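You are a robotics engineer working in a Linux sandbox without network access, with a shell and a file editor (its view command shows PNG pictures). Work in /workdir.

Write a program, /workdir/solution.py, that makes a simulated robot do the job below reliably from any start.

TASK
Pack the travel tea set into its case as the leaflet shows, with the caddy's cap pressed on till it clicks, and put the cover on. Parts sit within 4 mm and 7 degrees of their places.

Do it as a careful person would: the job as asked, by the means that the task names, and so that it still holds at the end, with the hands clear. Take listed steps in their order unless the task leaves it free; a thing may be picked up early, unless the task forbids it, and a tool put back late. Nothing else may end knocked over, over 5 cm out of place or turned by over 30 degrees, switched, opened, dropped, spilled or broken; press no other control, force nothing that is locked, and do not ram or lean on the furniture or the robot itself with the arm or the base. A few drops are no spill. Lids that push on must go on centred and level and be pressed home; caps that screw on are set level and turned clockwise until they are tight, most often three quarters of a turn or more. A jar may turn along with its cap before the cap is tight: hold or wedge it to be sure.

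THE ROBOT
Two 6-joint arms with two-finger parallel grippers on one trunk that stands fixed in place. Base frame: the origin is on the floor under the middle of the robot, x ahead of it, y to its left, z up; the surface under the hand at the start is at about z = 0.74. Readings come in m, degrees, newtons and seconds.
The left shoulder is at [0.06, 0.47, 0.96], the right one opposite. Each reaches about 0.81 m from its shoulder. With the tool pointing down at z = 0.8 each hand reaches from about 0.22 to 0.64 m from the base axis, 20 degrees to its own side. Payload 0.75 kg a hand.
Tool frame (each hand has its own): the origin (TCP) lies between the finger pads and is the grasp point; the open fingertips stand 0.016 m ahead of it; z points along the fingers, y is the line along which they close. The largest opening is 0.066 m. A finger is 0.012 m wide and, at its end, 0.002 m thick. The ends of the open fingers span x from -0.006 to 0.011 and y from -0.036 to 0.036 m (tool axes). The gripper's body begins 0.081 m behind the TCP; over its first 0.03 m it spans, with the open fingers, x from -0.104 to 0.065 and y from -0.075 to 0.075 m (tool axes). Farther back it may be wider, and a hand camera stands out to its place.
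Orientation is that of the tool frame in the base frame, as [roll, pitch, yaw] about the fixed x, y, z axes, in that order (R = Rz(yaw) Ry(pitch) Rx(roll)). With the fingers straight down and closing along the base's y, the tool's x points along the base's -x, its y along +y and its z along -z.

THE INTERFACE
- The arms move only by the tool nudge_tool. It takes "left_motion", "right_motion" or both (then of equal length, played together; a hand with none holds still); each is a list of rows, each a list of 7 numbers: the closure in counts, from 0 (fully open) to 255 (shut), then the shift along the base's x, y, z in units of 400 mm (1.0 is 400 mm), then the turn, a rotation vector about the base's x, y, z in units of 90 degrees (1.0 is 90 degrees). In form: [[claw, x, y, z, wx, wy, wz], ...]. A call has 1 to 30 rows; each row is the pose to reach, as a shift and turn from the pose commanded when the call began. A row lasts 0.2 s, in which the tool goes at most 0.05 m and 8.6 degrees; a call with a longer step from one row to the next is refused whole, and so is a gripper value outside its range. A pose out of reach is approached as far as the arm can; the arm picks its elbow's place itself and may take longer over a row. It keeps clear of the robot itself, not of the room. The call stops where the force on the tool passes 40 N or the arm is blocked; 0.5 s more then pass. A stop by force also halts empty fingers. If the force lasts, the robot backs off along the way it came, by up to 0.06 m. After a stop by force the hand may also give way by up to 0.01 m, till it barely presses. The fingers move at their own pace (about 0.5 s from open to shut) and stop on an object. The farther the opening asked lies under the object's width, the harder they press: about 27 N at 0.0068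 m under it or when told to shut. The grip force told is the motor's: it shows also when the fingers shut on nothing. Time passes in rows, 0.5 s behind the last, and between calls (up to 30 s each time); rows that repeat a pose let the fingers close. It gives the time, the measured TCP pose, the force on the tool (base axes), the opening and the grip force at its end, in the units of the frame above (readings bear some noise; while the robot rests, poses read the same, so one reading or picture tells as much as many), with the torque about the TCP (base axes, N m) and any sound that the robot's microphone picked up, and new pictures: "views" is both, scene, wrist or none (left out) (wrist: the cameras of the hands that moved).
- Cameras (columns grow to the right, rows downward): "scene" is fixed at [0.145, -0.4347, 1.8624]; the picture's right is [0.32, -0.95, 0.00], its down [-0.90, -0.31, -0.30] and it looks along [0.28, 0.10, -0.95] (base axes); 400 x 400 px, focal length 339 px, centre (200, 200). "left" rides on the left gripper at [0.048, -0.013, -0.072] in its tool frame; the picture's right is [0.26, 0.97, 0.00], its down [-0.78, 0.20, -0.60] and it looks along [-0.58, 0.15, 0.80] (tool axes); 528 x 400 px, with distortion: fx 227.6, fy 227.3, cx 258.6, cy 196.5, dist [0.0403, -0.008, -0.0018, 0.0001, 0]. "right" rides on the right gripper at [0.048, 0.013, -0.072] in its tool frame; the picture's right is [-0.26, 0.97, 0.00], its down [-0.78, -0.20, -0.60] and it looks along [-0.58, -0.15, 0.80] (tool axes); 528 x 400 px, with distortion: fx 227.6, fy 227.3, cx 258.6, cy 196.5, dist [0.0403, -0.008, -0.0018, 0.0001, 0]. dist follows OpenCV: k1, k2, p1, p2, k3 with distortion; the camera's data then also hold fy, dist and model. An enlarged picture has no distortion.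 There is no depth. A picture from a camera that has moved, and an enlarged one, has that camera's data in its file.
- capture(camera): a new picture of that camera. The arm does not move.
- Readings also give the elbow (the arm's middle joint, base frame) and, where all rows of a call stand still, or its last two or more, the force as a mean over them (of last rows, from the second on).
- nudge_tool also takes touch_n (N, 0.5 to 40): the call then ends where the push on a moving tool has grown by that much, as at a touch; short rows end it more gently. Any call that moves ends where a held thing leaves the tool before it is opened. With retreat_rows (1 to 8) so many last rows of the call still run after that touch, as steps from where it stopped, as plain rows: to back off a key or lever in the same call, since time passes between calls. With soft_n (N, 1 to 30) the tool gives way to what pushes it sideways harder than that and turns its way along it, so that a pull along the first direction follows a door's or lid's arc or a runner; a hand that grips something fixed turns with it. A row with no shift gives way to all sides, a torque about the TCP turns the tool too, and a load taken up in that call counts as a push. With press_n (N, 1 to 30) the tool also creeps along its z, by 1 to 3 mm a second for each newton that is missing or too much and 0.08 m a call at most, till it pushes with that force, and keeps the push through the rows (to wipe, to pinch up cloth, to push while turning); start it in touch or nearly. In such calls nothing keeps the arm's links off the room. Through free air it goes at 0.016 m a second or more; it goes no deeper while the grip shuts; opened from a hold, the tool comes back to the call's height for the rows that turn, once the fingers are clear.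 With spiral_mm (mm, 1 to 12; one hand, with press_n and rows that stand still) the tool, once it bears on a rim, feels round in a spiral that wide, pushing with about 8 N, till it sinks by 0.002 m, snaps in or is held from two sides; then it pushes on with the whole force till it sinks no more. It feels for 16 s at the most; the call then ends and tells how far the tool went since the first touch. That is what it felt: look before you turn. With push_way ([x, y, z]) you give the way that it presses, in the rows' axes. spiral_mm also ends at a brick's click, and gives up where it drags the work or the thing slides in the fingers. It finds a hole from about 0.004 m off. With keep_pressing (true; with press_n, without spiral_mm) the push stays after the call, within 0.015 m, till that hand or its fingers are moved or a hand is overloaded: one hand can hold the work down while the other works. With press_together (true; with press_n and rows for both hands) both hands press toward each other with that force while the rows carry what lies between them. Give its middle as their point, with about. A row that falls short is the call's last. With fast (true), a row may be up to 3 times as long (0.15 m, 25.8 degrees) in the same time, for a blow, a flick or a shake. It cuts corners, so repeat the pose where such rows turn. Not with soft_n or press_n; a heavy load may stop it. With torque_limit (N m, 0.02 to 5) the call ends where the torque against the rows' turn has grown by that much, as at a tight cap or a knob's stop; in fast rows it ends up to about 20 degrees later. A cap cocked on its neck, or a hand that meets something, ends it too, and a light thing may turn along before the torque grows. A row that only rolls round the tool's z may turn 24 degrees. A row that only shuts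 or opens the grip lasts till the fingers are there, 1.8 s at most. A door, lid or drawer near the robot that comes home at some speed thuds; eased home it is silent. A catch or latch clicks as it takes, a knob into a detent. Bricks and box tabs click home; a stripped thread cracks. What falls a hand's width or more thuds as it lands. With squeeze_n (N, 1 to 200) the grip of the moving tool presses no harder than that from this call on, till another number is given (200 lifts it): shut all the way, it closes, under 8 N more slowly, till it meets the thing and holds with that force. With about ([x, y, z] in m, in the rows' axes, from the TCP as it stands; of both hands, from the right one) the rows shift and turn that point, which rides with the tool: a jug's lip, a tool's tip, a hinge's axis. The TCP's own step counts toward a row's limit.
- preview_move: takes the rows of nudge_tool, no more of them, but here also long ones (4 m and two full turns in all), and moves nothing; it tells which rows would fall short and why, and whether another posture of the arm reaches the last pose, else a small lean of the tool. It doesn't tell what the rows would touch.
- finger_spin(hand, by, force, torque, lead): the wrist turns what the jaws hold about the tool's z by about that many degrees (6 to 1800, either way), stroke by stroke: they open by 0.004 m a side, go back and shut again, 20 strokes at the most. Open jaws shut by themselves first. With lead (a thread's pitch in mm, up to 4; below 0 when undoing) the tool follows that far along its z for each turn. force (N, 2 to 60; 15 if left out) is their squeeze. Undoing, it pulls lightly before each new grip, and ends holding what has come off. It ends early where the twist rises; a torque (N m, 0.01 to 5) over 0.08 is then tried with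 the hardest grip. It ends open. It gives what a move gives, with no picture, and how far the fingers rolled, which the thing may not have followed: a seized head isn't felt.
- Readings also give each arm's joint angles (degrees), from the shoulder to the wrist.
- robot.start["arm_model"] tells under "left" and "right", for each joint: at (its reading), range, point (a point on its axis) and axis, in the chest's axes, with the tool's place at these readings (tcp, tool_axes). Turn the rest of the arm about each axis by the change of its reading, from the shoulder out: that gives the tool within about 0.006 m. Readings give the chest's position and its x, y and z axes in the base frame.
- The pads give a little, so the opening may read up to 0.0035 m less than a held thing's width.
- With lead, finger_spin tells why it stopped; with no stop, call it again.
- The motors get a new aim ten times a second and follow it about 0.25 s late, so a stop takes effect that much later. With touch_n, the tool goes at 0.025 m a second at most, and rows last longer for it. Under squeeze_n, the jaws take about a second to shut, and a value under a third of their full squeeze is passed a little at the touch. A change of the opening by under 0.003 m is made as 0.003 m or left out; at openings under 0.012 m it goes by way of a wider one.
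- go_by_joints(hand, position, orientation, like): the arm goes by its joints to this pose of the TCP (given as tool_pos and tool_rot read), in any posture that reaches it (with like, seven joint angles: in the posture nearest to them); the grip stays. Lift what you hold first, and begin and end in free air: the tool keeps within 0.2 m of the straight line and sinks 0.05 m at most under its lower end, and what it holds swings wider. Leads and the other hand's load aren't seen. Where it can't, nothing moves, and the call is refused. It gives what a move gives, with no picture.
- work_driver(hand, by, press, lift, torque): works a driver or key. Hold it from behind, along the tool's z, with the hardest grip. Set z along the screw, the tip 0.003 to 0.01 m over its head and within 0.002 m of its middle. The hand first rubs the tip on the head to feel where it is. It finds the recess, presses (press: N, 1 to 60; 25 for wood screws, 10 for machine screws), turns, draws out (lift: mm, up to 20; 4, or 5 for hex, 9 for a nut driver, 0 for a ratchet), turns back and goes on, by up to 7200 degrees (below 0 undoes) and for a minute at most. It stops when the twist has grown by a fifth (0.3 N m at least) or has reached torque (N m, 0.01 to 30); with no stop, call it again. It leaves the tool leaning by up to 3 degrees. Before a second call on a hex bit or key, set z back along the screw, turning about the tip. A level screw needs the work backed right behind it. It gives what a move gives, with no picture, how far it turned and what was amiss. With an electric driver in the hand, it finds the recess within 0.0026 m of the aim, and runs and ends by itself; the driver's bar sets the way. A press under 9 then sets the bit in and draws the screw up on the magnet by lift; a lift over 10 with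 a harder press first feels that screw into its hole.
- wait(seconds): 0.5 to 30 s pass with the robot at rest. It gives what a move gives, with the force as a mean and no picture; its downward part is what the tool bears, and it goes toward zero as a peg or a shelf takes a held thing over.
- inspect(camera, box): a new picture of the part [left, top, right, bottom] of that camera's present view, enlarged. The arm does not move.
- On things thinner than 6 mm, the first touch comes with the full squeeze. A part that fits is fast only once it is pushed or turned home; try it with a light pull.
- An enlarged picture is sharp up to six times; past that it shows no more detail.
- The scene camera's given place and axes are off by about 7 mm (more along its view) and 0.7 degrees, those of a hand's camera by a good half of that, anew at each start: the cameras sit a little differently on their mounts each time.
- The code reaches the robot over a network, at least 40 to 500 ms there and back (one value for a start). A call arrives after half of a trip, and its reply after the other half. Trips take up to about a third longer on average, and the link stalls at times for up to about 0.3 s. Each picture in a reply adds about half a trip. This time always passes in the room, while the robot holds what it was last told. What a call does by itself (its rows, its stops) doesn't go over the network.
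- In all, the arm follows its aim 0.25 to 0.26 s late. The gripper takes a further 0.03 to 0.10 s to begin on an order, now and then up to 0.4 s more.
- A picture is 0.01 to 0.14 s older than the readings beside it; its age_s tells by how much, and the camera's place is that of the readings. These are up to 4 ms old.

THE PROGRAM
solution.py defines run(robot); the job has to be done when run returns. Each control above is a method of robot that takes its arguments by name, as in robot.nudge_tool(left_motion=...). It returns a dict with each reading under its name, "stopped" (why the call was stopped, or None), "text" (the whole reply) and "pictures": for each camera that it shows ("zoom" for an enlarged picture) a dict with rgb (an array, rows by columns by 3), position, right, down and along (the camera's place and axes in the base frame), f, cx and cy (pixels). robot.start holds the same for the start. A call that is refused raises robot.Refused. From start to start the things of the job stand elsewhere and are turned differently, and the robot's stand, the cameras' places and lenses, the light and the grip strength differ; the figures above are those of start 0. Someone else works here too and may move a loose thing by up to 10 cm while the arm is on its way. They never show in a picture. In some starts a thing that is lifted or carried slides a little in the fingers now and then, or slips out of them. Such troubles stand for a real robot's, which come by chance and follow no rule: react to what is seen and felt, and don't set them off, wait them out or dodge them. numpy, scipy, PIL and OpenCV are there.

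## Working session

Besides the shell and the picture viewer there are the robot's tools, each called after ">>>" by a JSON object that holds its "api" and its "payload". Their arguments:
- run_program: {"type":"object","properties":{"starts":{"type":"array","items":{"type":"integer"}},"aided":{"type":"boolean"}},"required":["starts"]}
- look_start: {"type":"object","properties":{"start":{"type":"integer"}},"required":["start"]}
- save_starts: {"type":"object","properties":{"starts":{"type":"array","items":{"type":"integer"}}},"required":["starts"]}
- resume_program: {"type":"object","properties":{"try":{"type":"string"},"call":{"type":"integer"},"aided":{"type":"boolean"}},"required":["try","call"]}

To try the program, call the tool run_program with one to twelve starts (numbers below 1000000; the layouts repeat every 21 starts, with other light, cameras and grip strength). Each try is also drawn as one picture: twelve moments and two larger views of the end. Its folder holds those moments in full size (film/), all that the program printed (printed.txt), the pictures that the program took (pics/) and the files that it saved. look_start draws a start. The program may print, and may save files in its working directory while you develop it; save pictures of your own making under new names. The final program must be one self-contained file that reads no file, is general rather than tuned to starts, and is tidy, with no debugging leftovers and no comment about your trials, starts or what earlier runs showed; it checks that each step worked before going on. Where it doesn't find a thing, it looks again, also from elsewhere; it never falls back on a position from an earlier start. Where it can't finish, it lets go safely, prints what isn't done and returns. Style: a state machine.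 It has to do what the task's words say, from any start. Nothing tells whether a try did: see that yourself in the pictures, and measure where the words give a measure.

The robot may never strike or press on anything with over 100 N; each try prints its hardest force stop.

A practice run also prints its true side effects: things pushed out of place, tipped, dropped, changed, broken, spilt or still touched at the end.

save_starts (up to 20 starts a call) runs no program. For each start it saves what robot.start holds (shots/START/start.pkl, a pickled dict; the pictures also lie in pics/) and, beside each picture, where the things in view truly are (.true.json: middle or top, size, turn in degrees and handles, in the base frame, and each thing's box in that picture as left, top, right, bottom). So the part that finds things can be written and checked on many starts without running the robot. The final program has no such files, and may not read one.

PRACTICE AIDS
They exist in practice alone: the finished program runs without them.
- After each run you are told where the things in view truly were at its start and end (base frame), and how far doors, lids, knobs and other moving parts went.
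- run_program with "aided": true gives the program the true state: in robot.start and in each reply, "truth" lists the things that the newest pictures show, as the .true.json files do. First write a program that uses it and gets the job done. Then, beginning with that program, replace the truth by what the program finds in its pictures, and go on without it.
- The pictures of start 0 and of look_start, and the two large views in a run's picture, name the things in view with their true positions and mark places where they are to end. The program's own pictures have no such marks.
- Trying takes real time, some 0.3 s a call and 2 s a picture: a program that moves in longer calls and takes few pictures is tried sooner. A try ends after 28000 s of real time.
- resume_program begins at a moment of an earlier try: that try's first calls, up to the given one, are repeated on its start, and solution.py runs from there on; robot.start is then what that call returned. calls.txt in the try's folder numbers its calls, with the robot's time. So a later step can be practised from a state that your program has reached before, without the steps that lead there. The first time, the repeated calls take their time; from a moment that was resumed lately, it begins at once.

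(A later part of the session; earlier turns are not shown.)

```bash
cd /workdir; cat src/h_job.py
```

```text
# ---------------------------------------------------------------- the job

# Hand poses for a look at the whole worktop: x, y, z, azimuth and tilt of the fingers.
VIEWPOINTS = {
    "left": [(0.33, 0.25, 1.03, 0, -10), (0.44, 0.26, 1.00, -20, -20), (0.52, 0.30, 0.97, -10, 5),
             (0.44, 0.24, 0.99, 55, -5), (0.40, 0.13, 0.99, -5, -15), (0.32, 0.05, 1.02, -10, -10),
             (0.50, 0.12, 0.96, -38, 12), (0.35, 0.09, 1.00, -52, -10), (0.44, 0.22, 0.98, -115, -5)],
    "right": [(0.46, -0.58, 1.03, -20, -15), (0.34, -0.54, 1.07, 0, -10), (0.43, -0.28, 1.01, -50, -5),
              (0.33, -0.22, 1.03, 0, -10), (0.42, -0.23, 1.00, 30, -20), (0.34, -0.09, 1.00, 52, -10),
              (0.48, -0.12, 0.96, 40, 12), (0.43, -0.25, 0.98, 115, -5)]}
# The leaflet's steps. Within one of them the order is free.
STEPS = [["scoop"], CUPS, TALL, ["cap"], ["infuser"], ["lid"], ["cover"]]
MOST_LEGS, MOST_SEARCHES, MOST_SURVEYS, MOST_PRESSES, MOST_STOPS = 14, 6, 3, 2, 15


class Job:
    """The state machine: each state is a method that returns the next state, or None at the end.

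    After the survey, each leg goes select, (preview), approach, grasp, carry, line_up, insert or
    set_down, release, check and back to select, which accepts a thing once it is seen in its seat.
    search, make_room, withdraw, retry, press and recover put right what a check finds amiss.
    """

    def __init__(self, robot):
        self.arms, self.refused = [Arm(robot, hand) for hand in HANDS], robot.Refused
        self.scene, self.tries, self.done = Scene(self.arms), collections.Counter(), []
        self.arm, self.name, self.leg = self.arms[0], None, None
        # While a thing is held: the tool's pose in its frame as last seen, and as when it last lay firm.
        self.grip = self.grasped = None
        self.unclicked = False

    def run(self):
        state = self.survey
        while state:
            state = self.step(state)
        left = [name for name in SEATS if name not in self.done] + ["the cap's click"] * self.unclicked
        print("Not done: " + ", ".join(left) if left else "The set is packed and covered.")

    def step(self, state):
        """Run a state. A stop leads to recover, and too many of them to the end."""
        try:
            return state()
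        except (Blocked, self.refused, np.linalg.LinAlgError) as stop:
            print(f"Held up: {stop}")
            self.tries["blocked"] += 1
            if self.tries["blocked"] < MOST_STOPS:
                return self.recover
            return self.finish if self.tries["blocked"] < MOST_STOPS + 3 else None

    # -------- the thing in hand

    @property
    def body(self):
        return self.scene.bodies[self.name]

    @property
    def parent(self):
        """What the thing is about to be set on, unless that is a free spot."""
        return SEATS[self.name][0] if self.leg.goal is None else None

    @property
    def depth(self):
        """How far the thing has to go in."""
        return SEATS[self.name][2] * MM if self.parent else 0.0

    def holding(self):
        return self.arm.width > 6 * MM

    def slid(self):
        """Whether the grip is no longer the one that the leg was planned for."""
        change = log6(inv(self.leg.grip) @ self.grip)
        return norm(change[:3]) > 7 * MM or norm(change[3:]) > 6 * DEG

    def rest(self):
        """The pose in which the thing is to be left."""
        planned = self.leg.leave @ inv(self.leg.grip)
        if not self.parent:
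            return planned
        seat = self.scene.seat(self.name)
        if self.body.shape.round:
            return pose(levelled(planned)[:3, :3], seat[:3, 3])
        return max(equivalents(self.name, seat, self.arm), key=lambda T: T[:3, 0] @ planned[:3, 0])

    def aim(self, height):
        """The tool pose that holds the thing at a height over its place."""
        return shifted(self.rest(), height * UP) @ self.grip

    def gap(self):
        """How far the highest point of the thing's foot is from being down."""
        return foot(self.body.shape, inv(self.rest()) @ self.arm.tool @ inv(self.grip))

    # -------- moving and looking

    def cloud(self):
        """Points on the working hand and on what it holds."""
        cloud = hand_cloud(self.arm.width)
        return cloud if self.grip is None else np.r_[cloud, load_cloud(self.body.shape, self.grip)]

    def lift(self):
        """Take the working hand up till it clears all that stands on the table."""
        T = raised(self.arm.tool, self.cloud())
        if T[2, 3] > self.arm.tool[2, 3] + 3 * MM:
            self.arm.follow(self.arm.solve(self.arm.drawn_in(between(self.arm.tool, T, 9)))[0])

    def travel(self, T):
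        """Take the working hand over everything to a tool pose, or to above it."""
        self.lift()
        cloud, bodies = self.cloud(), self.scene.others(None if self.grip is None else self.name)
        self.arm.follow(route(self.arm, self.arm.drawn_in(raised(T, cloud), 11 * MM), cloud, bodies))

    def park(self, arm):
        """Take a hand up and out to its own side."""
        self.arm, side = arm, arm.side
        T = pose(pointing(side * 45 * DEG), arm.given_base[:3, 3] + [0.21, side * 0.21, 0.08])
        if norm((arm.tool - T)[:3, 3]) > 0.06:
            self.travel(T)

    def use(self, arm, opening):
        """Get the other arm out of an arm's way, and open this one's fingers."""
        self.park(self.arms[1 - self.arms.index(arm)])
        self.arm = arm
        if abs(arm.width - opening) > 2 * MM:
            self.lift()
            arm.grip(opening)

    def tour(self, count):
        """Take both hands to their viewpoints in turn, a little differently each time."""
        aside = (count + 1) % 3 - 1
        for arm in self.arms:
            self.use(arm, OPEN)
            for x, y, z, azimuth, tilt in VIEWPOINTS[arm.hand]:
                self.travel(pose(pointing((azimuth + 12 * aside) * DEG, tilt * DEG), (x, y + 0.03 * aside, z)))
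                yield arm

    def look(self, focus=None):
        """Update the scene and the grip from a new shot. Returns the shot and the fits made in it."""
        shot, scene = self.arm.look(), self.scene
        shot.mask_fingers()
        if self.grip is None:
            return shot, scene.observe(shot, None, focus)
        floor = scene.flat(self.name, shot.tool @ inv(self.grip))[2, 3]
        fit, slid = in_hand(shot, self.name, self.grasped, scene.others(self.name) if self.name in PARTS else (), floor)
        fits = {self.name: fit} if fit.support > 0.6 else {}
        self.grip = inv(fit.T) @ shot.tool if fits else self.grip
        if slid:
            print(f"The {self.name} has slid in the fingers.")
            self.grasped = self.grip
        scene.put(self.name, shot.tool @ inv(self.grip))
        fits.update(scene.observe(shot, self.name, focus))
        shot.mask(self.body.shape, shot.tool @ inv(self.grip))
        return shot, fits

    def confirm(self, name):
        """Look at a thing; if it does not show where it should, look for it round about. Returns
        whether it is still within a few millimetres and degrees of where it was taken to be."""
        before = self.scene.bodies[name].T
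        shot, fits = self.look(name)
        if name not in fits:
            self.scene.find([shot], [name], around(before[:3, 3], 0.13))
        change = self.scene.bodies[name].T - before
        turned = change[:3, 2] if SHAPES[name].round else change[:3, :3] * 0.7
        return name not in self.scene.lost and norm(change[:3, 3]) < 0.012 and norm(turned) < 8 * DEG

    def push(self, T):
        """Press down at a tool pose, harder and harder till the cap snaps home, and ease off."""
        for depth in np.arange(3, 31, 3) * MM:
            if "snap" in self.arm.heard or self.arm.push > 26:
                break
            self.arm.follow(self.arm.solve(shifted(T, -depth * UP)[None])[0], learn=0)
        self.arm.straight(self.arm.tool, learn=0)

    # -------- states

    def survey(self):
        """Find everything from all viewpoints."""
        self.scene, misses = Scene(self.arms), self.tries["survey"]
        self.scene.survey([arm.look() for arm in self.tour(misses)], misses)
        self.tries["survey"] += 1
        if "case" in self.scene.bodies:
            return self.select
        return self.survey if self.tries["survey"] < MOST_SURVEYS else self.finish

    def select(self):
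        """Choose the next thing in the leaflet's order, and how to take it."""
        scene, tries = self.scene, self.tries
        step = next(filter(None, ([name for name in step if name not in self.done] for step in STEPS)), [])
        for name in ("case", *SEATS) if step else ():
            if name in scene.lost and tries["search", name] < (MOST_SEARCHES if name in ("case", *step) else 2):
                self.name = name
                return self.search
        ready = [name for name in step if name not in scene.lost and tries[name] < MOST_LEGS]
        if not ready or "case" in scene.lost:
            return self.finish
        for name in ready:
            if scene.seated(name, tries[name]):
                self.name = name
                return self.accept
        self.leg = plan(scene, self.arms, self.name) if self.name in ready else None
        self.leg = self.leg or min(filter(None, (plan(scene, self.arms, name) for name in ready)),
                                   key=lambda leg: leg.cost, default=None)
        self.name = self.leg.name if self.leg else ready[0]
        tries[self.name] += 1
        if not self.leg:
            return self.make_room
        bare = norm((self.body.T - scene.seat(self.name))[:2, 3]) > 1.2 * self.body.shape.size
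        return self.preview if bare and (self.parent in PARTS or self.name == "cover") else self.approach

    def make_room(self):
        """No grip will do: look at the thing afresh, and the next time move a neighbour away."""
        scene, places = self.scene, np.array([self.body.middle, self.scene.seat(self.name)[:3, 3]])
        self.tries["room"] += 1
        if self.tries["room"] % 2:
            scene.lost.add(self.name)
            return self.select
        apart = {body.name: norm(places - body.middle, axis=1).min()
                 for body in scene.others(self.name, *scene.packed) if body.name in PARTS}
        near = sorted((name for name in apart if apart[name] < 0.15), key=apart.get)
        self.leg = next(filter(None, (plan(scene, self.arms, name, aside=True) for name in near)), None)
        self.name = self.leg.name if self.leg else self.name
        return self.approach if self.leg else self.select

    def search(self):
        """Look for a lost thing round where it was, and every other time from all viewpoints."""
        scene, name, shots = self.scene, self.name, []
        self.tries["search", name] += 1
        if name in scene.bodies and self.tries["search", name] % 2:
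            point = self.body.middle * [1, 1, 0] + (TABLE + (0.15 if name == "cover" else 0.02)) * UP
            options = {arm: outlooks(arm, point, scene.others()) for arm in self.arms}
            self.use(min(options, key=lambda arm: options[arm][1]), OPEN)
            for T in options[self.arm][0]:
                self.travel(T)
                shots.append(self.look()[0])
            area = around(point, 0.16)
        else:
            tours = self.tries["search", name] // 2
            shots = [self.look()[0] for _ in self.tour(tours)]
            area = search_area(name, max(tours - 1, 0))
        scene.find(shots, scene.lost.intersection(PARTS) if name in PARTS else [name], area)
        if name not in scene.lost:
            self.tries["search", name] += self.tries["search", name] % 2
        return self.select

    def preview(self):
        """Look at a seat that the thing will hide, from where the hand will be."""
        self.use(self.leg.arm, OPEN)
        self.travel(shifted(self.leg.leave, (self.depth + 0.02) * UP))
        if not self.confirm("case"):
            return self.select
        if self.parent != "case":
            self.look(self.parent)
        return self.approach

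    def approach(self):
        """Bring the open fingers round the thing, looking at it on the way."""
        leg, arm, (_, depth, _, opening) = self.leg, self.leg.arm, HOLDS[self.name]
        hold = inv(leg.origin) @ leg.take

        def take():
            if not self.body.shape.round:
                return self.body.T @ hold
            swing = Rotation.from_rotvec(np.cross(leg.origin[:3, 2], self.body.T[:3, 2])).as_matrix()
            return pose(swing @ leg.origin[:3, :3], self.body.T[:3, 3]) @ hold

        self.use(arm, opening)
        self.travel(backed(take(), BACK_OFF))
        for by in (BACK_OFF, 0.03):
            arm.straight(arm.drawn_in(backed(take(), by)))
            if not self.confirm(self.name):
                return self.select
        leg.take, leg.origin = take(), self.body.T
        arm.settle(backed(leg.take, depth + 0.01), 1.2 * MM)
        return self.grasp if arm.settle(leg.take, 1.8 * MM, learn=4.5 * MM) < 4.5 * MM else self.withdraw

    def grasp(self):
        """Shut the fingers, and check by their opening that they hold the thing."""
        grip = pinched(self.name, self.leg.grip @ inv(self.leg.take) @ self.arm.tool)
        self.arm.grip(0.0)
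        if not self.holding() or not -12 * MM < self.arm.width - HOLDS[self.name][2] < 3.5 * MM:
            self.arm.grip(HOLDS[self.name][3])
            return self.withdraw
        self.grip = self.grasped = grip
        return self.carry

    def withdraw(self):
        """Back off from a grasp that did not come about."""
        self.arm.shunned.append(self.leg.take)
        self.arm.straight(self.arm.drawn_in(backed(self.arm.tool, BACK_OFF)), learn=0)
        self.confirm(self.name)
        return self.select

    def carry(self):
        """Lift the thing, see how it lies in the fingers, and take it over its place."""
        self.lift()
        self.look()
        if self.slid():
            self.leg = diverted(self.scene, self.leg, self.grip, aside=False)
        self.travel(self.aim(0.0))
        return self.line_up if self.holding() else self.recover

    def line_up(self):
        """Bring the thing down to just over its place by eye."""
        arm, scene, before = self.arm, self.scene, self.scene.bodies["case"].T
        for height in (22 * MM, 7 * MM, None) if self.parent else (12 * MM, None):
            shot, fits = self.look("case" if self.parent else None)
            if self.parent and "case" in scene.strays:
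                scene.find([shot], ["case"], around(before[:3, 3], 0.13))
            if self.parent and ("case" in scene.lost or self.name not in fits):
                return self.retry
            if self.slid() or norm((scene.bodies["case"].T - before)[:3, 3]) > 0.012:
                self.leg = diverted(scene, self.leg, self.grip, aside=False)
                return self.carry
            if height:
                arm.straight(arm.drawn_in(self.aim(self.depth + height)))
        return self.insert if self.parent else self.set_down

    def set_down(self):
        """Lower the thing onto a free spot till it stands."""
        for height in (6 * MM, -1.5 * MM):
            self.arm.straight(self.aim(height), 0.004, learn=0)
            if self.arm.tool[2, 3] > self.aim(height)[2, 3] + 4 * MM:
                break
        return self.release

    def insert(self):
        """Lower the thing into its seat. Where it meets a rim, circle on that to find the way in."""
        arm, depth = self.arm, self.depth
        arm.heard = ""
        arm.settle(self.aim(depth + 3.5 * MM), 0.9 * MM)
        for radius in (0.0, 1.7, 3.2):
            entry = self.aim(max(depth - 7 * MM, -2 * MM))
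            if radius:
                arm.follow(arm.solve(pose(None, circle(radius, 0, 14)[:, :3]) @ entry)[0], learn=0)
            arm.straight(entry, 0.004, learn=0)
            if self.gap() < depth - 3 * MM:
                arm.straight(self.aim(-2 * MM), 0.004, learn=0)
                self.look()
                if -8 * MM < self.gap() < max(2.8 * MM, 0.35 * depth):
                    if self.name == "cap":
                        self.push(self.aim(0.0))
                    elif self.name in NESTED and norm((arm.tool - self.aim(0.0))[:2, 3]) > 1.1 * MM:
                        arm.settle(self.aim(0.8 * MM), 0.9 * MM, learn=2.5 * MM)
                    return self.release
        return self.release if "snap" in arm.heard else self.retry

    def retry(self):
        """The thing has not gone in: try again, and every third time set it aside for a new grip."""
        self.tries["retry", self.name] += 1
        if self.tries["retry", self.name] % 3 == 0 or "case" in self.scene.lost:
            self.leg = diverted(self.scene, self.leg, self.grip, aside=True)
        return self.carry

    def release(self):
        """Ease off, let go and back away."""
        arm, scene, name = self.arm, self.scene, self.name
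        scene.put(name, arm.tool @ inv(self.grip))
        if not self.parent:
            scene.enter(name, scene.flat(name, self.body.T) if name == "scoop" else self.body.T)
        scene.lost.add(name)
        arm.straight(arm.tool, learn=0)
        self.grip = None
        arm.grip(min(HOLDS[name][2] + LET_GO, OPEN))
        arm.straight(arm.drawn_in(backed(arm.tool, 0.05)), 0.008, learn=0)
        return self.check

    def check(self):
        """See where the thing has come to rest."""
        self.scene.lost.discard(self.name)
        self.confirm(self.name)
        if self.name == "cap" and "snap" in self.arm.heard:
            self.scene.put(self.name, self.scene.seat(self.name))
        return self.select

    def accept(self):
        """A thing sits where it belongs. The cap also has to have snapped home."""
        if self.name == "cap":
            self.unclicked = not any("snap" in arm.heard for arm in self.arms)
            if self.unclicked and self.tries["press"] < MOST_PRESSES:
                return self.press
        self.scene.pack(self.name)
        self.done.append(self.name)
        return self.select

    def press(self):
        """Push the cap home with the shut fingertips."""
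        arm, R = self.leg.arm, self.leg.leave[:3, :3]
        corner = np.array([PAD_X - 5.1 * np.clip(R[2, 0] / 0.1, -1, 1), 0.0, TIP]) * MM
        touch = pose(R, apply(self.body.T, self.body.shape.height * UP) - R @ corner)
        self.tries["press"] += 1
        self.use(arm, 0.0)
        self.travel(shifted(touch, 0.02 * UP))
        arm.settle(shifted(touch, 5 * MM * UP), 1.2 * MM)
        self.push(touch)
        arm.straight(arm.drawn_in(shifted(touch, 0.04 * UP)), learn=0)
        arm.grip(OPEN)
        return self.check

    def recover(self):
        """After a stop: rise, and go on with what is in the hand, or look for what has left it."""
        if self.leg:
            self.leg.arm.shunned.append(self.leg.take if self.grip is None else self.leg.leave)
        if self.grip is not None:
            self.arm.grip(0.0)
            if not self.holding():
                print(f"The {self.name} has slipped out of the fingers.")
                self.scene.put(self.name, self.arm.tool @ inv(self.grip))
                self.scene.lost.add(self.name)
                self.grip = None
        self.lift()
        if self.grip is not None:
            return self.retry
        return self.select if "case" in self.scene.bodies else self.survey

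    def finish(self):
        """Put back whatever is still held, and take both hands clear."""
        if self.grip is not None:
            self.travel(self.leg.take)
            self.arm.straight(self.leg.take, 0.006, learn=0)
            self.grip = None
            self.arm.grip(OPEN)
        for arm in sorted(self.arms, key=lambda arm: arm is not self.arm):
            self.park(arm)


def run(robot):
    """Do the job, and print how it has ended."""
    Job(robot).run()
```

```bash
cd /workdir/tools; cat pv.py; cat px.py; cat fe.py; python pv.py 033 324 326 327 328 329 330 331 332
```

```text
# pv.py RUN starts...: the last picture of the open case (taken before the cover is fetched)
import sys,glob,os; from dev import *
ims=[]
for s in sys.argv[2:]:
    fs=sorted(glob.glob(f'/workdir/runs/{sys.argv[1]}_start{s}/pics/*.png'),key=lambda f:int(os.path.basename(f).split('_')[0]))
    im=cv2.imread(fs[-9])[...,::-1].copy(); im=np.uint8(255*(im/255.)**.7); cv2.putText(im,s+' '+os.path.basename(fs[-9])[:-4],(4,16),0,.5,(255,255,0),1); ims.append(im)
save('../out/m1.png',mont(ims,3))
# px.py RUN "start cx cy yaw [x y z of a point in the case]"...: the last open-handed picture that shows that point near its middle
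import sys,glob,os,json; from dev import *
ims=[]
for a in sys.argv[2:]:
    s,*v=a.split(); v=list(map(float,v)); T=pose(turn(2,v[2]*DEG),[v[0]*MM,v[1]*MM,.74]); P=apply(T,np.array(v[3:6] or [97,5,50])*MM)
    fs=sorted(glob.glob(f'/workdir/runs/{sys.argv[1]}_start{s}/pics/*t.png'),key=lambda f:int(os.path.basename(f).split('_')[0])); ok=[]
    for f in fs[:-8]:
        j=json.load(open(f[:-4]+'.json')); c=np.array([j['right'],j['down'],j['along']])@(P-j['position']); uv=c[:2]/c[2]*j['f']+[j['cx'],j['cy']]
        if 0<c[2]<.22 and abs(uv[0]-264)<170 and 25<uv[1]<170: ok.append(f)
    for f in ok[-1:]:
        im=np.uint8(255*(cv2.imread(f)[...,::-1]/255.)**.7); cv2.putText(im,s+' '+os.path.basename(f)[:-4],(4,16),0,.5,(255,255,0),1); ims.append(im)
save('../out/m1.png',mont(ims,3))
# end errors from pasted truth: start cx cy yaw | name x y ...
import sys,numpy as np
from dev import *
for line in sys.stdin:
    if not line.strip(): continue
    h,*ps=[p.split() for p in line.split('|')]; C=inv(pose(turn(2,float(h[3])*DEG),[float(h[1]),float(h[2]),0])); o=h[0]; seen=set()
    for n,x,y in ps:
        p=apply(C,np.array([float(x),float(y),0]))[:2]
        if n=='cup': n=min(CUPS,key=lambda m:norm(p-SEATS[m][1][:2]))
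        n=next(m for m in SEATS if m.startswith(n)); seen.add(n)
        r={'cap':'caddy','infuser':'pot','lid':'pot'}.get(n,n); o+=' %s %.1f'%(n[:3],norm(p-SEATS[r][1][:2]))
    print(o,'| not listed:',[n for n in SEATS if n not in seen])
```

View /workdir/out/m1.png

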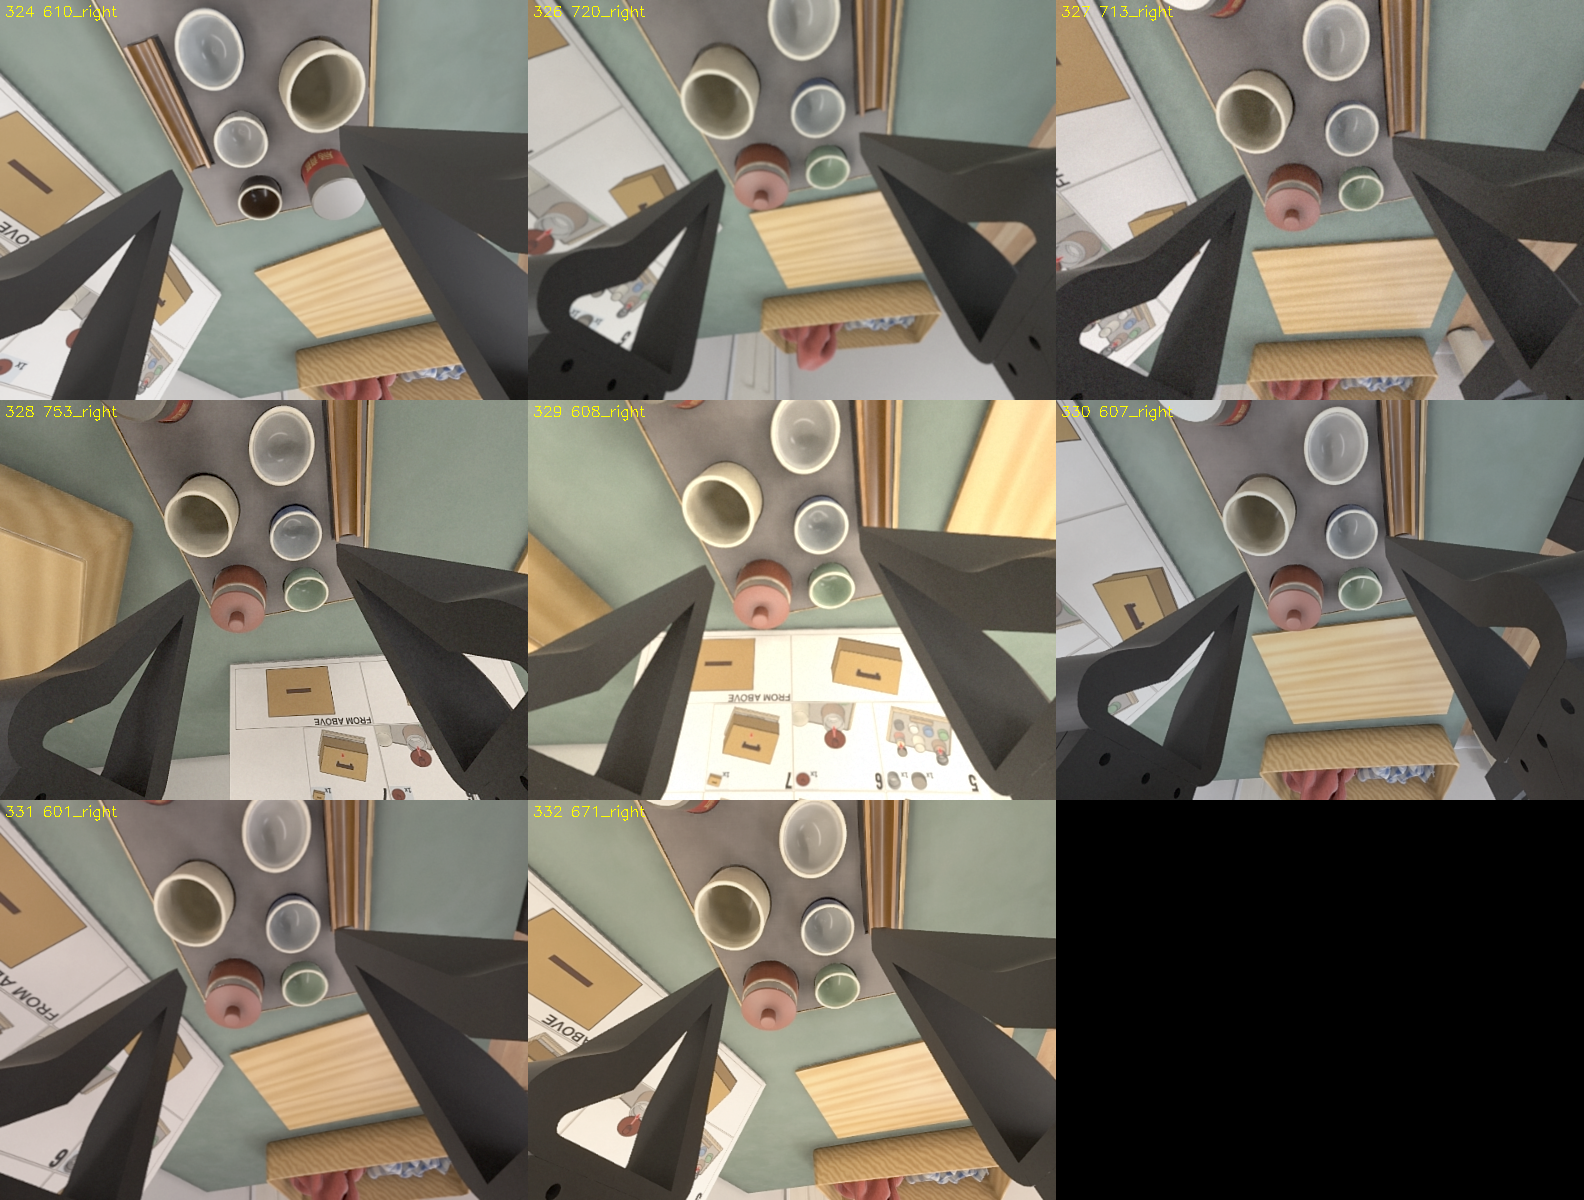

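```bash
cd /workdir; cat src/a_core.py src/e_arm.py; cat tools/dev.py; ls tools; cat build.py
```

```text
"""Pack the travel tea set into its case in the leaflet's order and put the cover on.

The hand cameras fit the edges of known shapes. The same fits calibrate both arms, so that
things can be set down to about a millimetre. A state machine (see Job) takes each part from
where it lies to its place, by way of a free spot on the table where one arm cannot do both.
"""
import collections
import copy
import dataclasses
import functools
import itertools

import cv2
import numpy as np
from scipy.linalg import block_diag
from scipy.spatial import ConvexHull
from scipy.spatial.transform import Rotation

MM = 1e-3
DEG = np.pi / 180
UP = np.array([0.0, 0.0, 1.0])
HANDS = ("left", "right")
inv = np.linalg.inv
norm = np.linalg.norm


# ---------------------------------------------------------------- poses

def pose(rotation=None, position=(0.0, 0.0, 0.0)):
    """A 4 x 4 pose, or a stack of them."""
    rotation = np.eye(3) if rotation is None else np.asarray(rotation)
    position = np.asarray(position, float)
    T = np.zeros(np.broadcast_shapes(rotation.shape[:-2], position.shape[:-1]) + (4, 4))
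    T[..., :3, :3], T[..., :3, 3], T[..., 3, 3] = rotation, position, 1.0
    return T


def turn(axis, angle):
    """Rotation about the x, y or z axis (0, 1, 2) by an angle or an array of angles."""
    c, s = np.cos(angle), np.sin(angle)
    i, j = (axis + 1) % 3, (axis + 2) % 3
    R = np.zeros(np.shape(angle) + (3, 3))
    R[..., axis, axis], R[..., i, i], R[..., j, j], R[..., j, i], R[..., i, j] = 1.0, c, c, s, -s
    return R


def exp6(x):
    """The pose for a shift and a rotation vector."""
    return pose(Rotation.from_rotvec(x[..., 3:]).as_matrix(), x[..., :3])


def log6(T):
    """The shift and the rotation vector of a pose."""
    return np.r_[T[:3, 3], Rotation.from_matrix(T[:3, :3]).as_rotvec()]


def apply(T, points):
    """Points carried by a pose, or by each of a stack of poses."""
    return points @ np.swapaxes(T[..., :3, :3], -1, -2) + (T[..., None, :3, 3] if T.ndim > 2 else T[:3, 3])


def shifted(T, by):
    T = T.copy()
    T[..., :3, 3] += by
    return T


def unit(v):
    return v / (norm(v, axis=-1, keepdims=True) + 1e-12)


def capped(v, length):
    return unit(v) * min(norm(v), length)


def heading(T):
    return np.arctan2(T[1, 0], T[0, 0])


def lean(T):
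    """Angle between a pose's z axis and the vertical."""
    return np.arccos(np.clip(T[..., 2, 2], -1.0, 1.0))


def levelled(T):
    """The pose after the smallest turn that sets its z axis upright."""
    axis = np.cross(T[:3, 2], UP)
    axis = unit(axis) if norm(axis) > 1e-9 else T[:3, 0]
    return pose(Rotation.from_rotvec(axis * lean(T)).as_matrix() @ T[:3, :3], T[:3, 3])


def pointing(azimuth, tilt=0.0, roll=0.0):
    """Tool rotation with the fingers leaning from straight down toward an azimuth."""
    return turn(2, azimuth) @ turn(1, np.pi - tilt) @ turn(2, roll)


def between(A, B, count):
    """Poses on the straight way from A to B, A left out."""
    share = np.arange(1, count + 1)[:, None] / count
    rotvec = Rotation.from_matrix(B[:3, :3] @ A[:3, :3].T).as_rotvec()
    return pose(Rotation.from_rotvec(share * rotvec).as_matrix() @ A[:3, :3],
                A[:3, 3] + share * (B[:3, 3] - A[:3, 3]))


def spread(shift, tilt, spin=None, rise=None):
    """Standard deviations of a pose in its own axes, from millimetres and degrees."""
    return np.array([shift * MM, shift * MM, (shift if rise is None else rise) * MM,
                     tilt * DEG, tilt * DEG, (tilt if spin is None else spin) * DEG])


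def twists(axes, points, T):
    """How a pose moves, in its own axes, when turned about each of some axes."""
    return np.c_[np.cross(axes, T[:3, 3] - points) @ T[:3, :3], axes @ T[:3, :3]].T


def frame_twists(frame, T):
    """How a pose moves, in its own axes, when shifted along and turned about a frame's axes."""
    slides = np.r_[T[:3, :3].T @ frame[:3, :3], np.zeros((3, 3))]
    return np.c_[slides, twists(frame[:3, :3].T, frame[:3, 3], T)]


# ---------------------------------------------------------------- arm kinematics

UPPER_ARM, FOREARM, HAND_LENGTH, ELBOW_SET = 0.30594, 0.3, 0.1997, np.arctan2(0.06, 0.3)
REACH = 0.6  # from the shoulder to the wrist
# Plans keep within these joint angles; corrections may pass them by the slack.
JOINT_LOW = np.array([-110, -70, 27.3, -110, 14, -168]) * DEG
JOINT_HIGH = np.array([110, 71.2, 160, 110, 120, 168]) * DEG
JOINT_SLACK = np.array([5, 5, 6.5, 10, 6, 6]) * DEG


def chain(base, q):
    """Tool pose, joint axes and points on them for waist, shoulder, elbow and three wrist angles."""
    q = np.moveaxis(np.asarray(q), -1, 0)
    shoulder, waist = base[:3, 3], base[:3, :3] @ turn(2, q[0])
    elbow = shoulder + UPPER_ARM * (waist @ turn(1, q[1] + ELBOW_SET))[..., 2]
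    forearm = waist @ turn(1, q[1] + q[2])
    wrist = elbow + FOREARM * forearm[..., 2]
    rolled = forearm @ turn(2, q[3])
    R = rolled @ turn(1, q[4]) @ turn(2, q[5])
    axes = [waist[..., 2], waist[..., 1], waist[..., 1], forearm[..., 2], rolled[..., 1], R[..., 2]]
    points = [shoulder + 0 * elbow, shoulder + 0 * elbow, elbow, wrist, wrist, wrist]
    return pose(R, wrist + HAND_LENGTH * R[..., 2]), np.stack(axes, -2), np.stack(points, -2)


def joints(base, T):
    """Elbow-up joint angles for tool poses; a pose out of reach gives a straight elbow."""
    T = inv(base) @ T
    R = T[..., :3, :3]
    d = T[..., :3, 3] - HAND_LENGTH * R[..., 2]
    far = norm(d, axis=-1)
    waist = np.arctan2(d[..., 1], d[..., 0])
    bend = np.arccos(np.clip((far ** 2 - UPPER_ARM ** 2 - FOREARM ** 2) / (2 * UPPER_ARM * FOREARM), -1, 1))
    upper = (np.arctan2(norm(d[..., :2], axis=-1), d[..., 2])
             - np.arctan2(FOREARM * np.sin(bend), UPPER_ARM + FOREARM * np.cos(bend)))
    M = np.swapaxes(turn(2, waist) @ turn(1, upper + bend), -1, -2) @ R
    return np.stack([waist, upper - ELBOW_SET, bend + ELBOW_SET, np.arctan2(M[..., 1, 2], M[..., 0, 2]),
                     np.arccos(np.clip(M[..., 2, 2], -1, 1)), np.arctan2(M[..., 2, 1], -M[..., 2, 0])], -1)


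# ---------------------------------------------------------------- moving an arm

OPEN = 0.066
FRICTION = np.array([0.33, 0.66, 0.43, 0.1, 0.08, 0.3]) * DEG
SAG = np.array([2.75, 1.5, 3.0]) * DEG
SCATTER = spread(0.5, 0.12)


class Blocked(Exception):
    """An arm cannot go where it is meant to."""


class Arm:
    """One arm. It rests off its aim by a pose offset, by its sag, and by a friction band against
    each joint's last motion. A Kalman filter learns the three, and every row makes up for them."""

    def __init__(self, robot, hand):
        self.robot, self.hand, self.reply = robot, hand, robot.start
        start = robot.start
        shoulder = start["chest position"] + np.array(start["arm_model"][hand]["point"][1]) @ start["chest axes"]
        self.given_base = self.base = pose(None, shoulder)
        self.side = 1 if hand == "left" else -1
        self.given_mount = inv(self.reading) @ camera_pose(start["pictures"][hand])
        self.mount, self.offset, self.play = self.given_mount, np.zeros(6), np.zeros(6)
        self.claw, self.heard, self.shunned = 0.0, "", []
        self._restart(sagged=True)

    @property
    def reading(self):
        """Where the robot says the tool is."""
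        rotation = Rotation.from_euler("xyz", self.reply[self.hand + "_tool_rot"], degrees=True)
        return pose(rotation.as_matrix(), self.reply[self.hand + "_tool_pos"])

    @property
    def q(self):
        """The joint angles that go with the reading."""
        return joints(self.given_base, self.reading)

    @property
    def tool(self):
        """Where the tool truly is."""
        return chain(self.base, self.q + self.offset + self.play)[0]

    @property
    def width(self):
        return self.reply[self.hand + "_grip_width"]

    @property
    def push(self):
        """The force with which the tool presses down, friction included."""
        return self.reply[self.hand + "_contact_force"][2]

    def solve(self, T):
        """True joint angles for true tool poses, and whether the arm can take them with ease."""
        q = joints(self.base, T)
        return q, np.all((np.minimum(q, q - self.offset) > JOINT_LOW) & (q - self.offset < JOINT_HIGH), axis=-1)

    def drawn_in(self, T, margin=4 * MM):
        """Tool poses eased into reach: set steeper where the wrist would be nearly straight,
        and drawn toward the shoulder till they leave a margin."""
        waist, _, _, roll, pitch, _ = np.moveaxis(joints(self.base, T), -1, 0)
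        steeper = 0.6 * np.maximum(19 * DEG - pitch * np.sign(np.cos(roll) + 0.5), 0)
        T = pose(turn(2, waist) @ turn(1, steeper) @ turn(2, -waist) @ T[..., :3, :3], T[..., :3, 3])
        wrist = T[..., :3, 3] - HAND_LENGTH * T[..., :3, 2] - self.base[:3, 3]
        excess = norm(wrist[..., :2], axis=-1) - np.sqrt(np.maximum((REACH - margin) ** 2 - wrist[..., 2] ** 2, 0))
        return shifted(T, -np.maximum(excess, 0)[..., None] * unit(wrist * [1, 1, 0]))

    def _restart(self, sagged):
        """Begin the filter anew, with the aim taken from the readings."""
        self.lag = np.r_[np.zeros(6), FRICTION, SAG]
        self.lag_doubt = np.diag(np.r_[spread(3, 1.0), 0.2 * FRICTION + 0.02 * DEG, 0.3 * SAG] ** 2)
        self.aim = self.q - sagged * self._slopes(self.q, np.zeros(6))[0] @ self.lag

    def _slopes(self, q, way):
        """How the joints' lag depends on the filter's state, and on a change of the tool's pose."""
        T, axes, points = chain(self.given_base, np.maximum(q, JOINT_LOW - JOINT_SLACK))
        by_pose = inv(twists(axes, points, T))
        lever = np.cross(axes, T[:3, 3] - 0.12 * T[:3, 2] - points)[:, 2]
        sag = -lever[:, None] * np.eye(4)[[3, 0, 1, 2, 2, 3], :3]
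        return np.c_[by_pose[:, :3] @ T[:3, :3].T, by_pose[:, 3:], -np.diag(way), sag], by_pose

    def _send(self, aims):
        """Play joint aims as rows."""
        targets, last = [], chain(self.given_base, self.aim)[0]
        for T in chain(self.given_base, aims)[0]:
            step = log6(inv(last) @ T)
            targets += list(between(last, T, int(max(norm(step[:3]) / 0.048, norm(step[3:]) / (8.2 * DEG))) + 1))
            last = T
        for batch in np.array_split(np.array(targets), (len(targets) + 20) // 21):
            base = chain(self.given_base, self.aim)[0]
            rotvec = Rotation.from_matrix(batch[:, :3, :3] @ base[:3, :3].T).as_rotvec(degrees=True)
            rows = np.c_[np.full(len(batch), self.claw), (batch[:, :3, 3] - base[:3, 3]) / 0.4, rotvec / 90]
            self.reply = self.robot.nudge_tool(**{self.hand + "_motion": rows.tolist()})
            self.aim = joints(self.given_base, batch[-1])
            self.heard += str(self.reply.get("heard", ""))
            if self.reply["stopped"] or "out of reach" in self.reply["text"]:
                self._restart(sagged=not self.reply["stopped"])
                raise Blocked(self.reply["stopped"] or "out of reach")

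    def _learn(self, H, by_pose, lag):
        """Correct the filter by the lag measured at some joints. A wild reading counts for less."""
        error = lag - H @ self.lag
        doubt = H @ self.lag_doubt @ H.T + by_pose * SCATTER ** 2 @ by_pose.T + (0.04 * DEG) ** 2 * np.eye(len(H))
        gain = self.lag_doubt @ H.T @ inv(doubt) / max(1.0, np.sqrt(error @ inv(doubt) @ error / 40))
        self.lag = self.lag + gain @ error
        self.lag_doubt -= gain @ H @ self.lag_doubt

    def follow(self, path, learn=np.inf):
        """Go through true joint angles, one row each. An end that is too high by learn or more
        is put down to a contact, and does not teach the filter."""
        path = np.asarray(path) - self.offset - self.play
        if (path < np.minimum(JOINT_LOW - JOINT_SLACK, self.q - DEG)).any() or (path > JOINT_HIGH + JOINT_SLACK).any():
            raise Blocked("out of reach")
        here, way, aims, before = self.q, np.zeros(6), [], self.reading
        for q in path:
            moves = np.abs(q - here) > 0.05 * DEG
            way, here = np.where(moves, np.sign(q - here), way), np.where(moves, q, here)
            slopes, by_pose = self._slopes(here, way)
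            aims.append(here - slopes @ self.lag)
        wanted, aimed = chain(self.given_base, np.array([path, aims]))[0][..., :3, 3]
        if norm(aimed - wanted, axis=1).max() > 0.06:
            self._restart(sagged=True)
            raise Blocked("the arm lags too far")
        self._send(np.array(aims + aims[-1:] * 2))
        travel = min(norm(log6(inv(before) @ self.reading) * [1, 1, 1, 0.2, 0.2, 0.2]), 0.3)
        self.lag_doubt[:6, :6] += np.diag(spread(0.1 + 3 * travel, 0.02 + 0.6 * travel) ** 2)
        if way.any() and max(self.reading[2, 3] - wanted[-1, 2], 0) < learn:
            self._learn(slopes[way != 0], by_pose[way != 0], (self.q - self.aim)[way != 0])

    def straight(self, T, step=0.012, learn=np.inf):
        """Go along a straight line to a true tool pose."""
        way = log6(inv(self.tool) @ T)
        count = int(max(norm(way[:3]) / step, norm(way[3:]) / (5 * DEG))) + 1
        self.follow(self.solve(between(self.tool, T, count))[0], learn)

    def settle(self, T, within, learn=np.inf):
        """Go to a true tool pose, and try again while it is missed. Returns the last miss."""
        for _ in range(4):
            self.straight(T, 0.008, learn)
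            miss = log6(inv(self.tool) @ T)
            if (self.tool - T)[2, 3] >= learn or norm(miss[:3] * [1, 1, 0.5]) < within and norm(miss[3:]) < 0.8 * DEG:
                break
        return norm(miss[:3])

    def grip(self, width):
        """Open the fingers to a width, or shut them (width 0)."""
        self.claw = float(np.clip(255 * (1 - width / OPEN), 0, 255))
        self._send(np.array([self.aim] * 2))

    def look(self):
        """A new shot from this hand's camera."""
        reply = self.robot.capture(camera=self.hand)
        self.heard += str(reply.get("heard", ""))
        return Shot(self, reply["pictures"][self.hand])


import sys,pickle,glob,time; sys.path[:0]=['/workdir','/workdir/tools']
import build
import os
_t='/tmp/sol_%d.py'%os.getpid(); _f=open(_t,'w'); _f.write(build.source()); _f.close(); os.replace(_t,'/workdir/tools/sol.py')
from sol import *
import sol
from mont import mont,save
np.set_printoptions(suppress=True,linewidth=170,precision=2)
def loadlog(run): return pickle.load(open(sorted(glob.glob(f'/workdir/runs/{run}*/log.pkl'))[0],'rb'))
def dots(v,pts,im=None,col=(255,0,255),S=2):
    if im is None: im=cv2.resize(v.rgb,None,fx=S,fy=S,interpolation=cv2.INTER_CUBIC)
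    for u in pts: cv2.circle(im,tuple(int(x) for x in np.round((u+.5)*S-.5)),1,col,-1)
    return im
def logs(): return sorted(glob.glob('/workdir/runs/010*')+glob.glob('/workdir/runs/015*'))
def survey(d):
    log=pickle.load(open(d+'/log.pkl','rb'))
    class R: start=log[0]['out']
    arms={h:Arm(R,h) for h in HANDS}; shots=[]; tr={}
    for e in log:
        for t in e['out'].get('truth') or []:
            tr.setdefault((t['name'],tuple(np.round(t['centre'],2))),t)
        if e['name']=='nudge_tool':
            for a in arms.values(): a.reply=e['out']
        if e['name']=='capture' and e['args']['camera'] in HANDS:
            h=e['args']['camera']; shots.append(Shot(arms[h],e["out"]["pictures"][h])); shots[-1].rgb=e["out"]["pictures"][h]["rgb"]
    return arms,shots,list(tr.values())
def draw(s,bodies,S=1.5,im=None,col=(255,0,255)):
    if im is None: im=cv2.resize(s.rgb,None,fx=S,fy=S,interpolation=cv2.INTER_CUBIC)
    for b in bodies:
        e=s.edges(b.shape,b.T,[o for o in bodies if o is not b])[0] if len(b.shape.edges) or b.shape.outlines else np.concatenate([s.pixels(apply(inv(s.camera)@b.T,p[0])) for p in b.shape.patches])
        for u in e: cv2.circle(im,tuple(int(x) for x in np.round((u+.5)*S-.5)),int(S>2.5 or len(b.shape.edges)+len(b.shape.outlines)==0),col,-1)
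    return im
NAMES={'fitted tea case':'case','clay brewing pot':'pot','sharing pitcher':'pitcher','sealed travel caddy':'caddy','steel infuser':'infuser','clay pot lid':'lid','bamboo tea scoop':'scoop','bamboo case cover':'cover','travel caddy cap':'cap','tea ware board':'board','bamboo washing basket':'basket','travel tea set leaflet':'leaflet'}
def shape_of(n): return PARTS.get(n) or dict(case=CASE,cover=COVER,board=BOARD,basket=BASKET,leaflet=LEAFLET)[n]
def tbodies(tr):
    out={}; cups=['green cup','blue cup','white cup','black cup']
    for t in tr:
        n=NAMES.get(t['name']) or (cups.pop(0) if t['name']=='tasting cup' and cups else None)
        if not n or n in out: continue
        b=Body(n,shape_of(n),pose(turn(2,(t['yaw']+(90 if n in('basket','leaflet') else 0))*DEG),np.array(t['centre'])-[0,0,t['size'][2]/2])); b.tilt=t['tilt']; b.centre=np.array(t['centre']); b.half=t['size'][2]/2
        if b.tilt==0: b.T[2,3]=t['foot_top_z'][0]
        out[n]=b
    return out
def fit_fingers(M,s):
    f=max((Fit([s],s.fingers,s.camera@inv(m),spread(6,.45)) for m in (s.arm.mount,s.arm.given_mount)),key=lambda f:f.support)
    if f.support>.75: f.information=f.information*.2; M.add(s,None,f); M.solve(2)
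    return f.support
def calibrated(d):
    arms,shots,tr=survey(d); B=tbodies(tr); A,P,T=pickle.load(open('/workdir/out/tcal.pkl','rb'))[d]
    for h in HANDS: arms[h].offset,arms[h].mount,arms[h].base=A[h]
    for s,p in zip(shots,P): s.play=p; s.mask_fingers()
    for n,b in B.items(): b.T=T[n]
    return arms,shots,B
an.py
cal1.py
cal2.py
cal3.py
cmp.py
cs.py
d1.py
d2.py
d3.py
dev.py
ds.py
e1.py
e2.py
e3.py
e30.py
e31.py
e32.py
e33.py
e4.py
ed.py
fe.py
fin.py
fr1.py
fr2.py
fr3.py
fr4.py
fr5.py
fr6.py
geo0.py
h1.py
kin0.py
lg.py
mon.sh
mont.py
n1.py
o2.py
o2m.py
opt.py
p1.py
p2.py
pm.py
prof1.py
prof2.py
pv.py
pw.py
px.py
q1.py
q2.py
q3.py
q4.py
q5.py
q6.py
r1.py
r10.py
r11.py
r12.py
r13.py
r2.py
r20.py
r21.py
r22.py
r23.py
r24.py
r25.py
r26.py
r27.py
r28.py
r29.py
r3.py
r30.py
r31.py
r32.py
r33.py
r34.py
r35.py
r36.py
r37.py
r38.py
r39.py
r4.py
r40.py
r5.py
r6.py
r7.py
r8.py
r9.py
r9b.py
replay.py
s1.py
show.py
sm.py
sol.py
t1.py
t2.py
t3.py
t4.py
t5.py
t6.py
t7.py
t8.py
truth.py
u1.py
u2.py
u3.py
v1.py
v2.py
v3.py
v4.py
v5.py
v6.py
v7.py
v8.py
vis0.py
w1.py
import glob,sys
def source(extra=()): return ''.join(open(f).read() for f in sorted(glob.glob('/workdir/src/*.py'))+list(extra))
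if __name__=='__main__':
    # python build.py            -> the final program;   python build.py dev "stops=0, until='scoop'"  -> with the harness
    s=source()
    if len(sys.argv)>1: s+='DEVCFG = dict(%s)\n'%''.join(sys.argv[2:])+open('/workdir/exp/devrun.py').read()
    open('/workdir/solution.py','w').write(s.rstrip()+'\n'); compile(s,'solution','exec'); print(len(s.splitlines()),'lines')
```

```bash
cd /workdir/tools; python px.py 033 "328 407 -239 -178" "329 462 -147 -167" "331 479 -276 -99" "331 479 -276 -99 100 -20 30"; ls ../runs/033_start325/pics | tail -12; cat t6.py; grep -n "SEATS = " -A14 ../src/b_shapes.py; grep -n '"pitcher"' ../src/b_shapes.py
```

```text
438_left.json
438_left.png
440_left.json
440_left.png
448_left.json
448_left.png
451_left.json
451_left.png
453_left.json
453_left.png
460_left.json
460_left.png
from lg import *
run,at=sys.argv[1],int(sys.argv[2])
R=Run(run); print([k[1:] for k in R.snaps if k[0]=='state' and at-15<k[1]<at+40])
j=R.state(at,'make_room'); S=j.scene; n=j.name; b=S.bodies[n]; print(n,b.middle,lean(b.T)/DEG)
for o in S.others(n):
    g=o.gap(b.middle[None])[0]
    if g<.15: print('  near',o.name,o.middle,'%.3f'%g)
fallen=bool(lean(b.T)>50*DEG)
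for arm in j.arms:
    H,p=grips(n,fallen)
    for tag,bodies in (('free',[]),('all',S.others(n))):
        c,T=stances(arm,n,b.T,bodies,HOLDS[n][3],H,p); k=np.argsort(c)[:6]; print(arm.hand,tag,c[k],k,(180-lean(T[k])/DEG).round(0))
258:SEATS = {"scoop": ("case", (*SLOT, 20.5), 5.5),
259-         **{name: ("case", (x, y, FLOOR), 16) for name, (x, y, _) in POCKETS.items()},
260-         "cap": ("caddy", (0, 0, 52.5), 10), "infuser": ("pot", (0, 0, 19.5), 26.5), "lid": ("infuser", (0, 0, 30), 7),
261-         "cover": ("case", (0, 0, FLOOR), 17)}
262-NESTED = ("infuser", "lid")
263-
264-# A finger in the tool frame: the x of its middle, the z of its tip, and the corners of its blade and its flange.
265-PAD_X, TIP = 2.4, 17.0
266-BLADE = ((5.1, 0, TIP), (5.1, 2.5, TIP), (13.5, 17.5, -21), (27, 6, -47), (19, 25, -47), (22, 8, -75), (20, 27, -75))
267-FLANGE = ((11.5, -29.5), (16, -37), (17, -47), (17, -70))
268-
269-
270-def fingers(width):
271-    """Both fingers of a gripper that is open by a width (m), in the tool frame."""
272-    def corner(x, y, z):
202:    "pitcher": vessel([(19, 0), (24.6, 6), (26.45, 11), (27.05, 17), (26.35, 35), (24.95, 59.1)],
225:CUPS, TALL = ("green cup", "blue cup", "white cup", "black cup"), ("pot", "pitcher", "caddy")
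230:           "black cup": (102, -23.8, 23.3), "pot": (-88, 47, 31.45), "pitcher": (5, 47, 28.5), "caddy": (92, 47, 23.95)}
```

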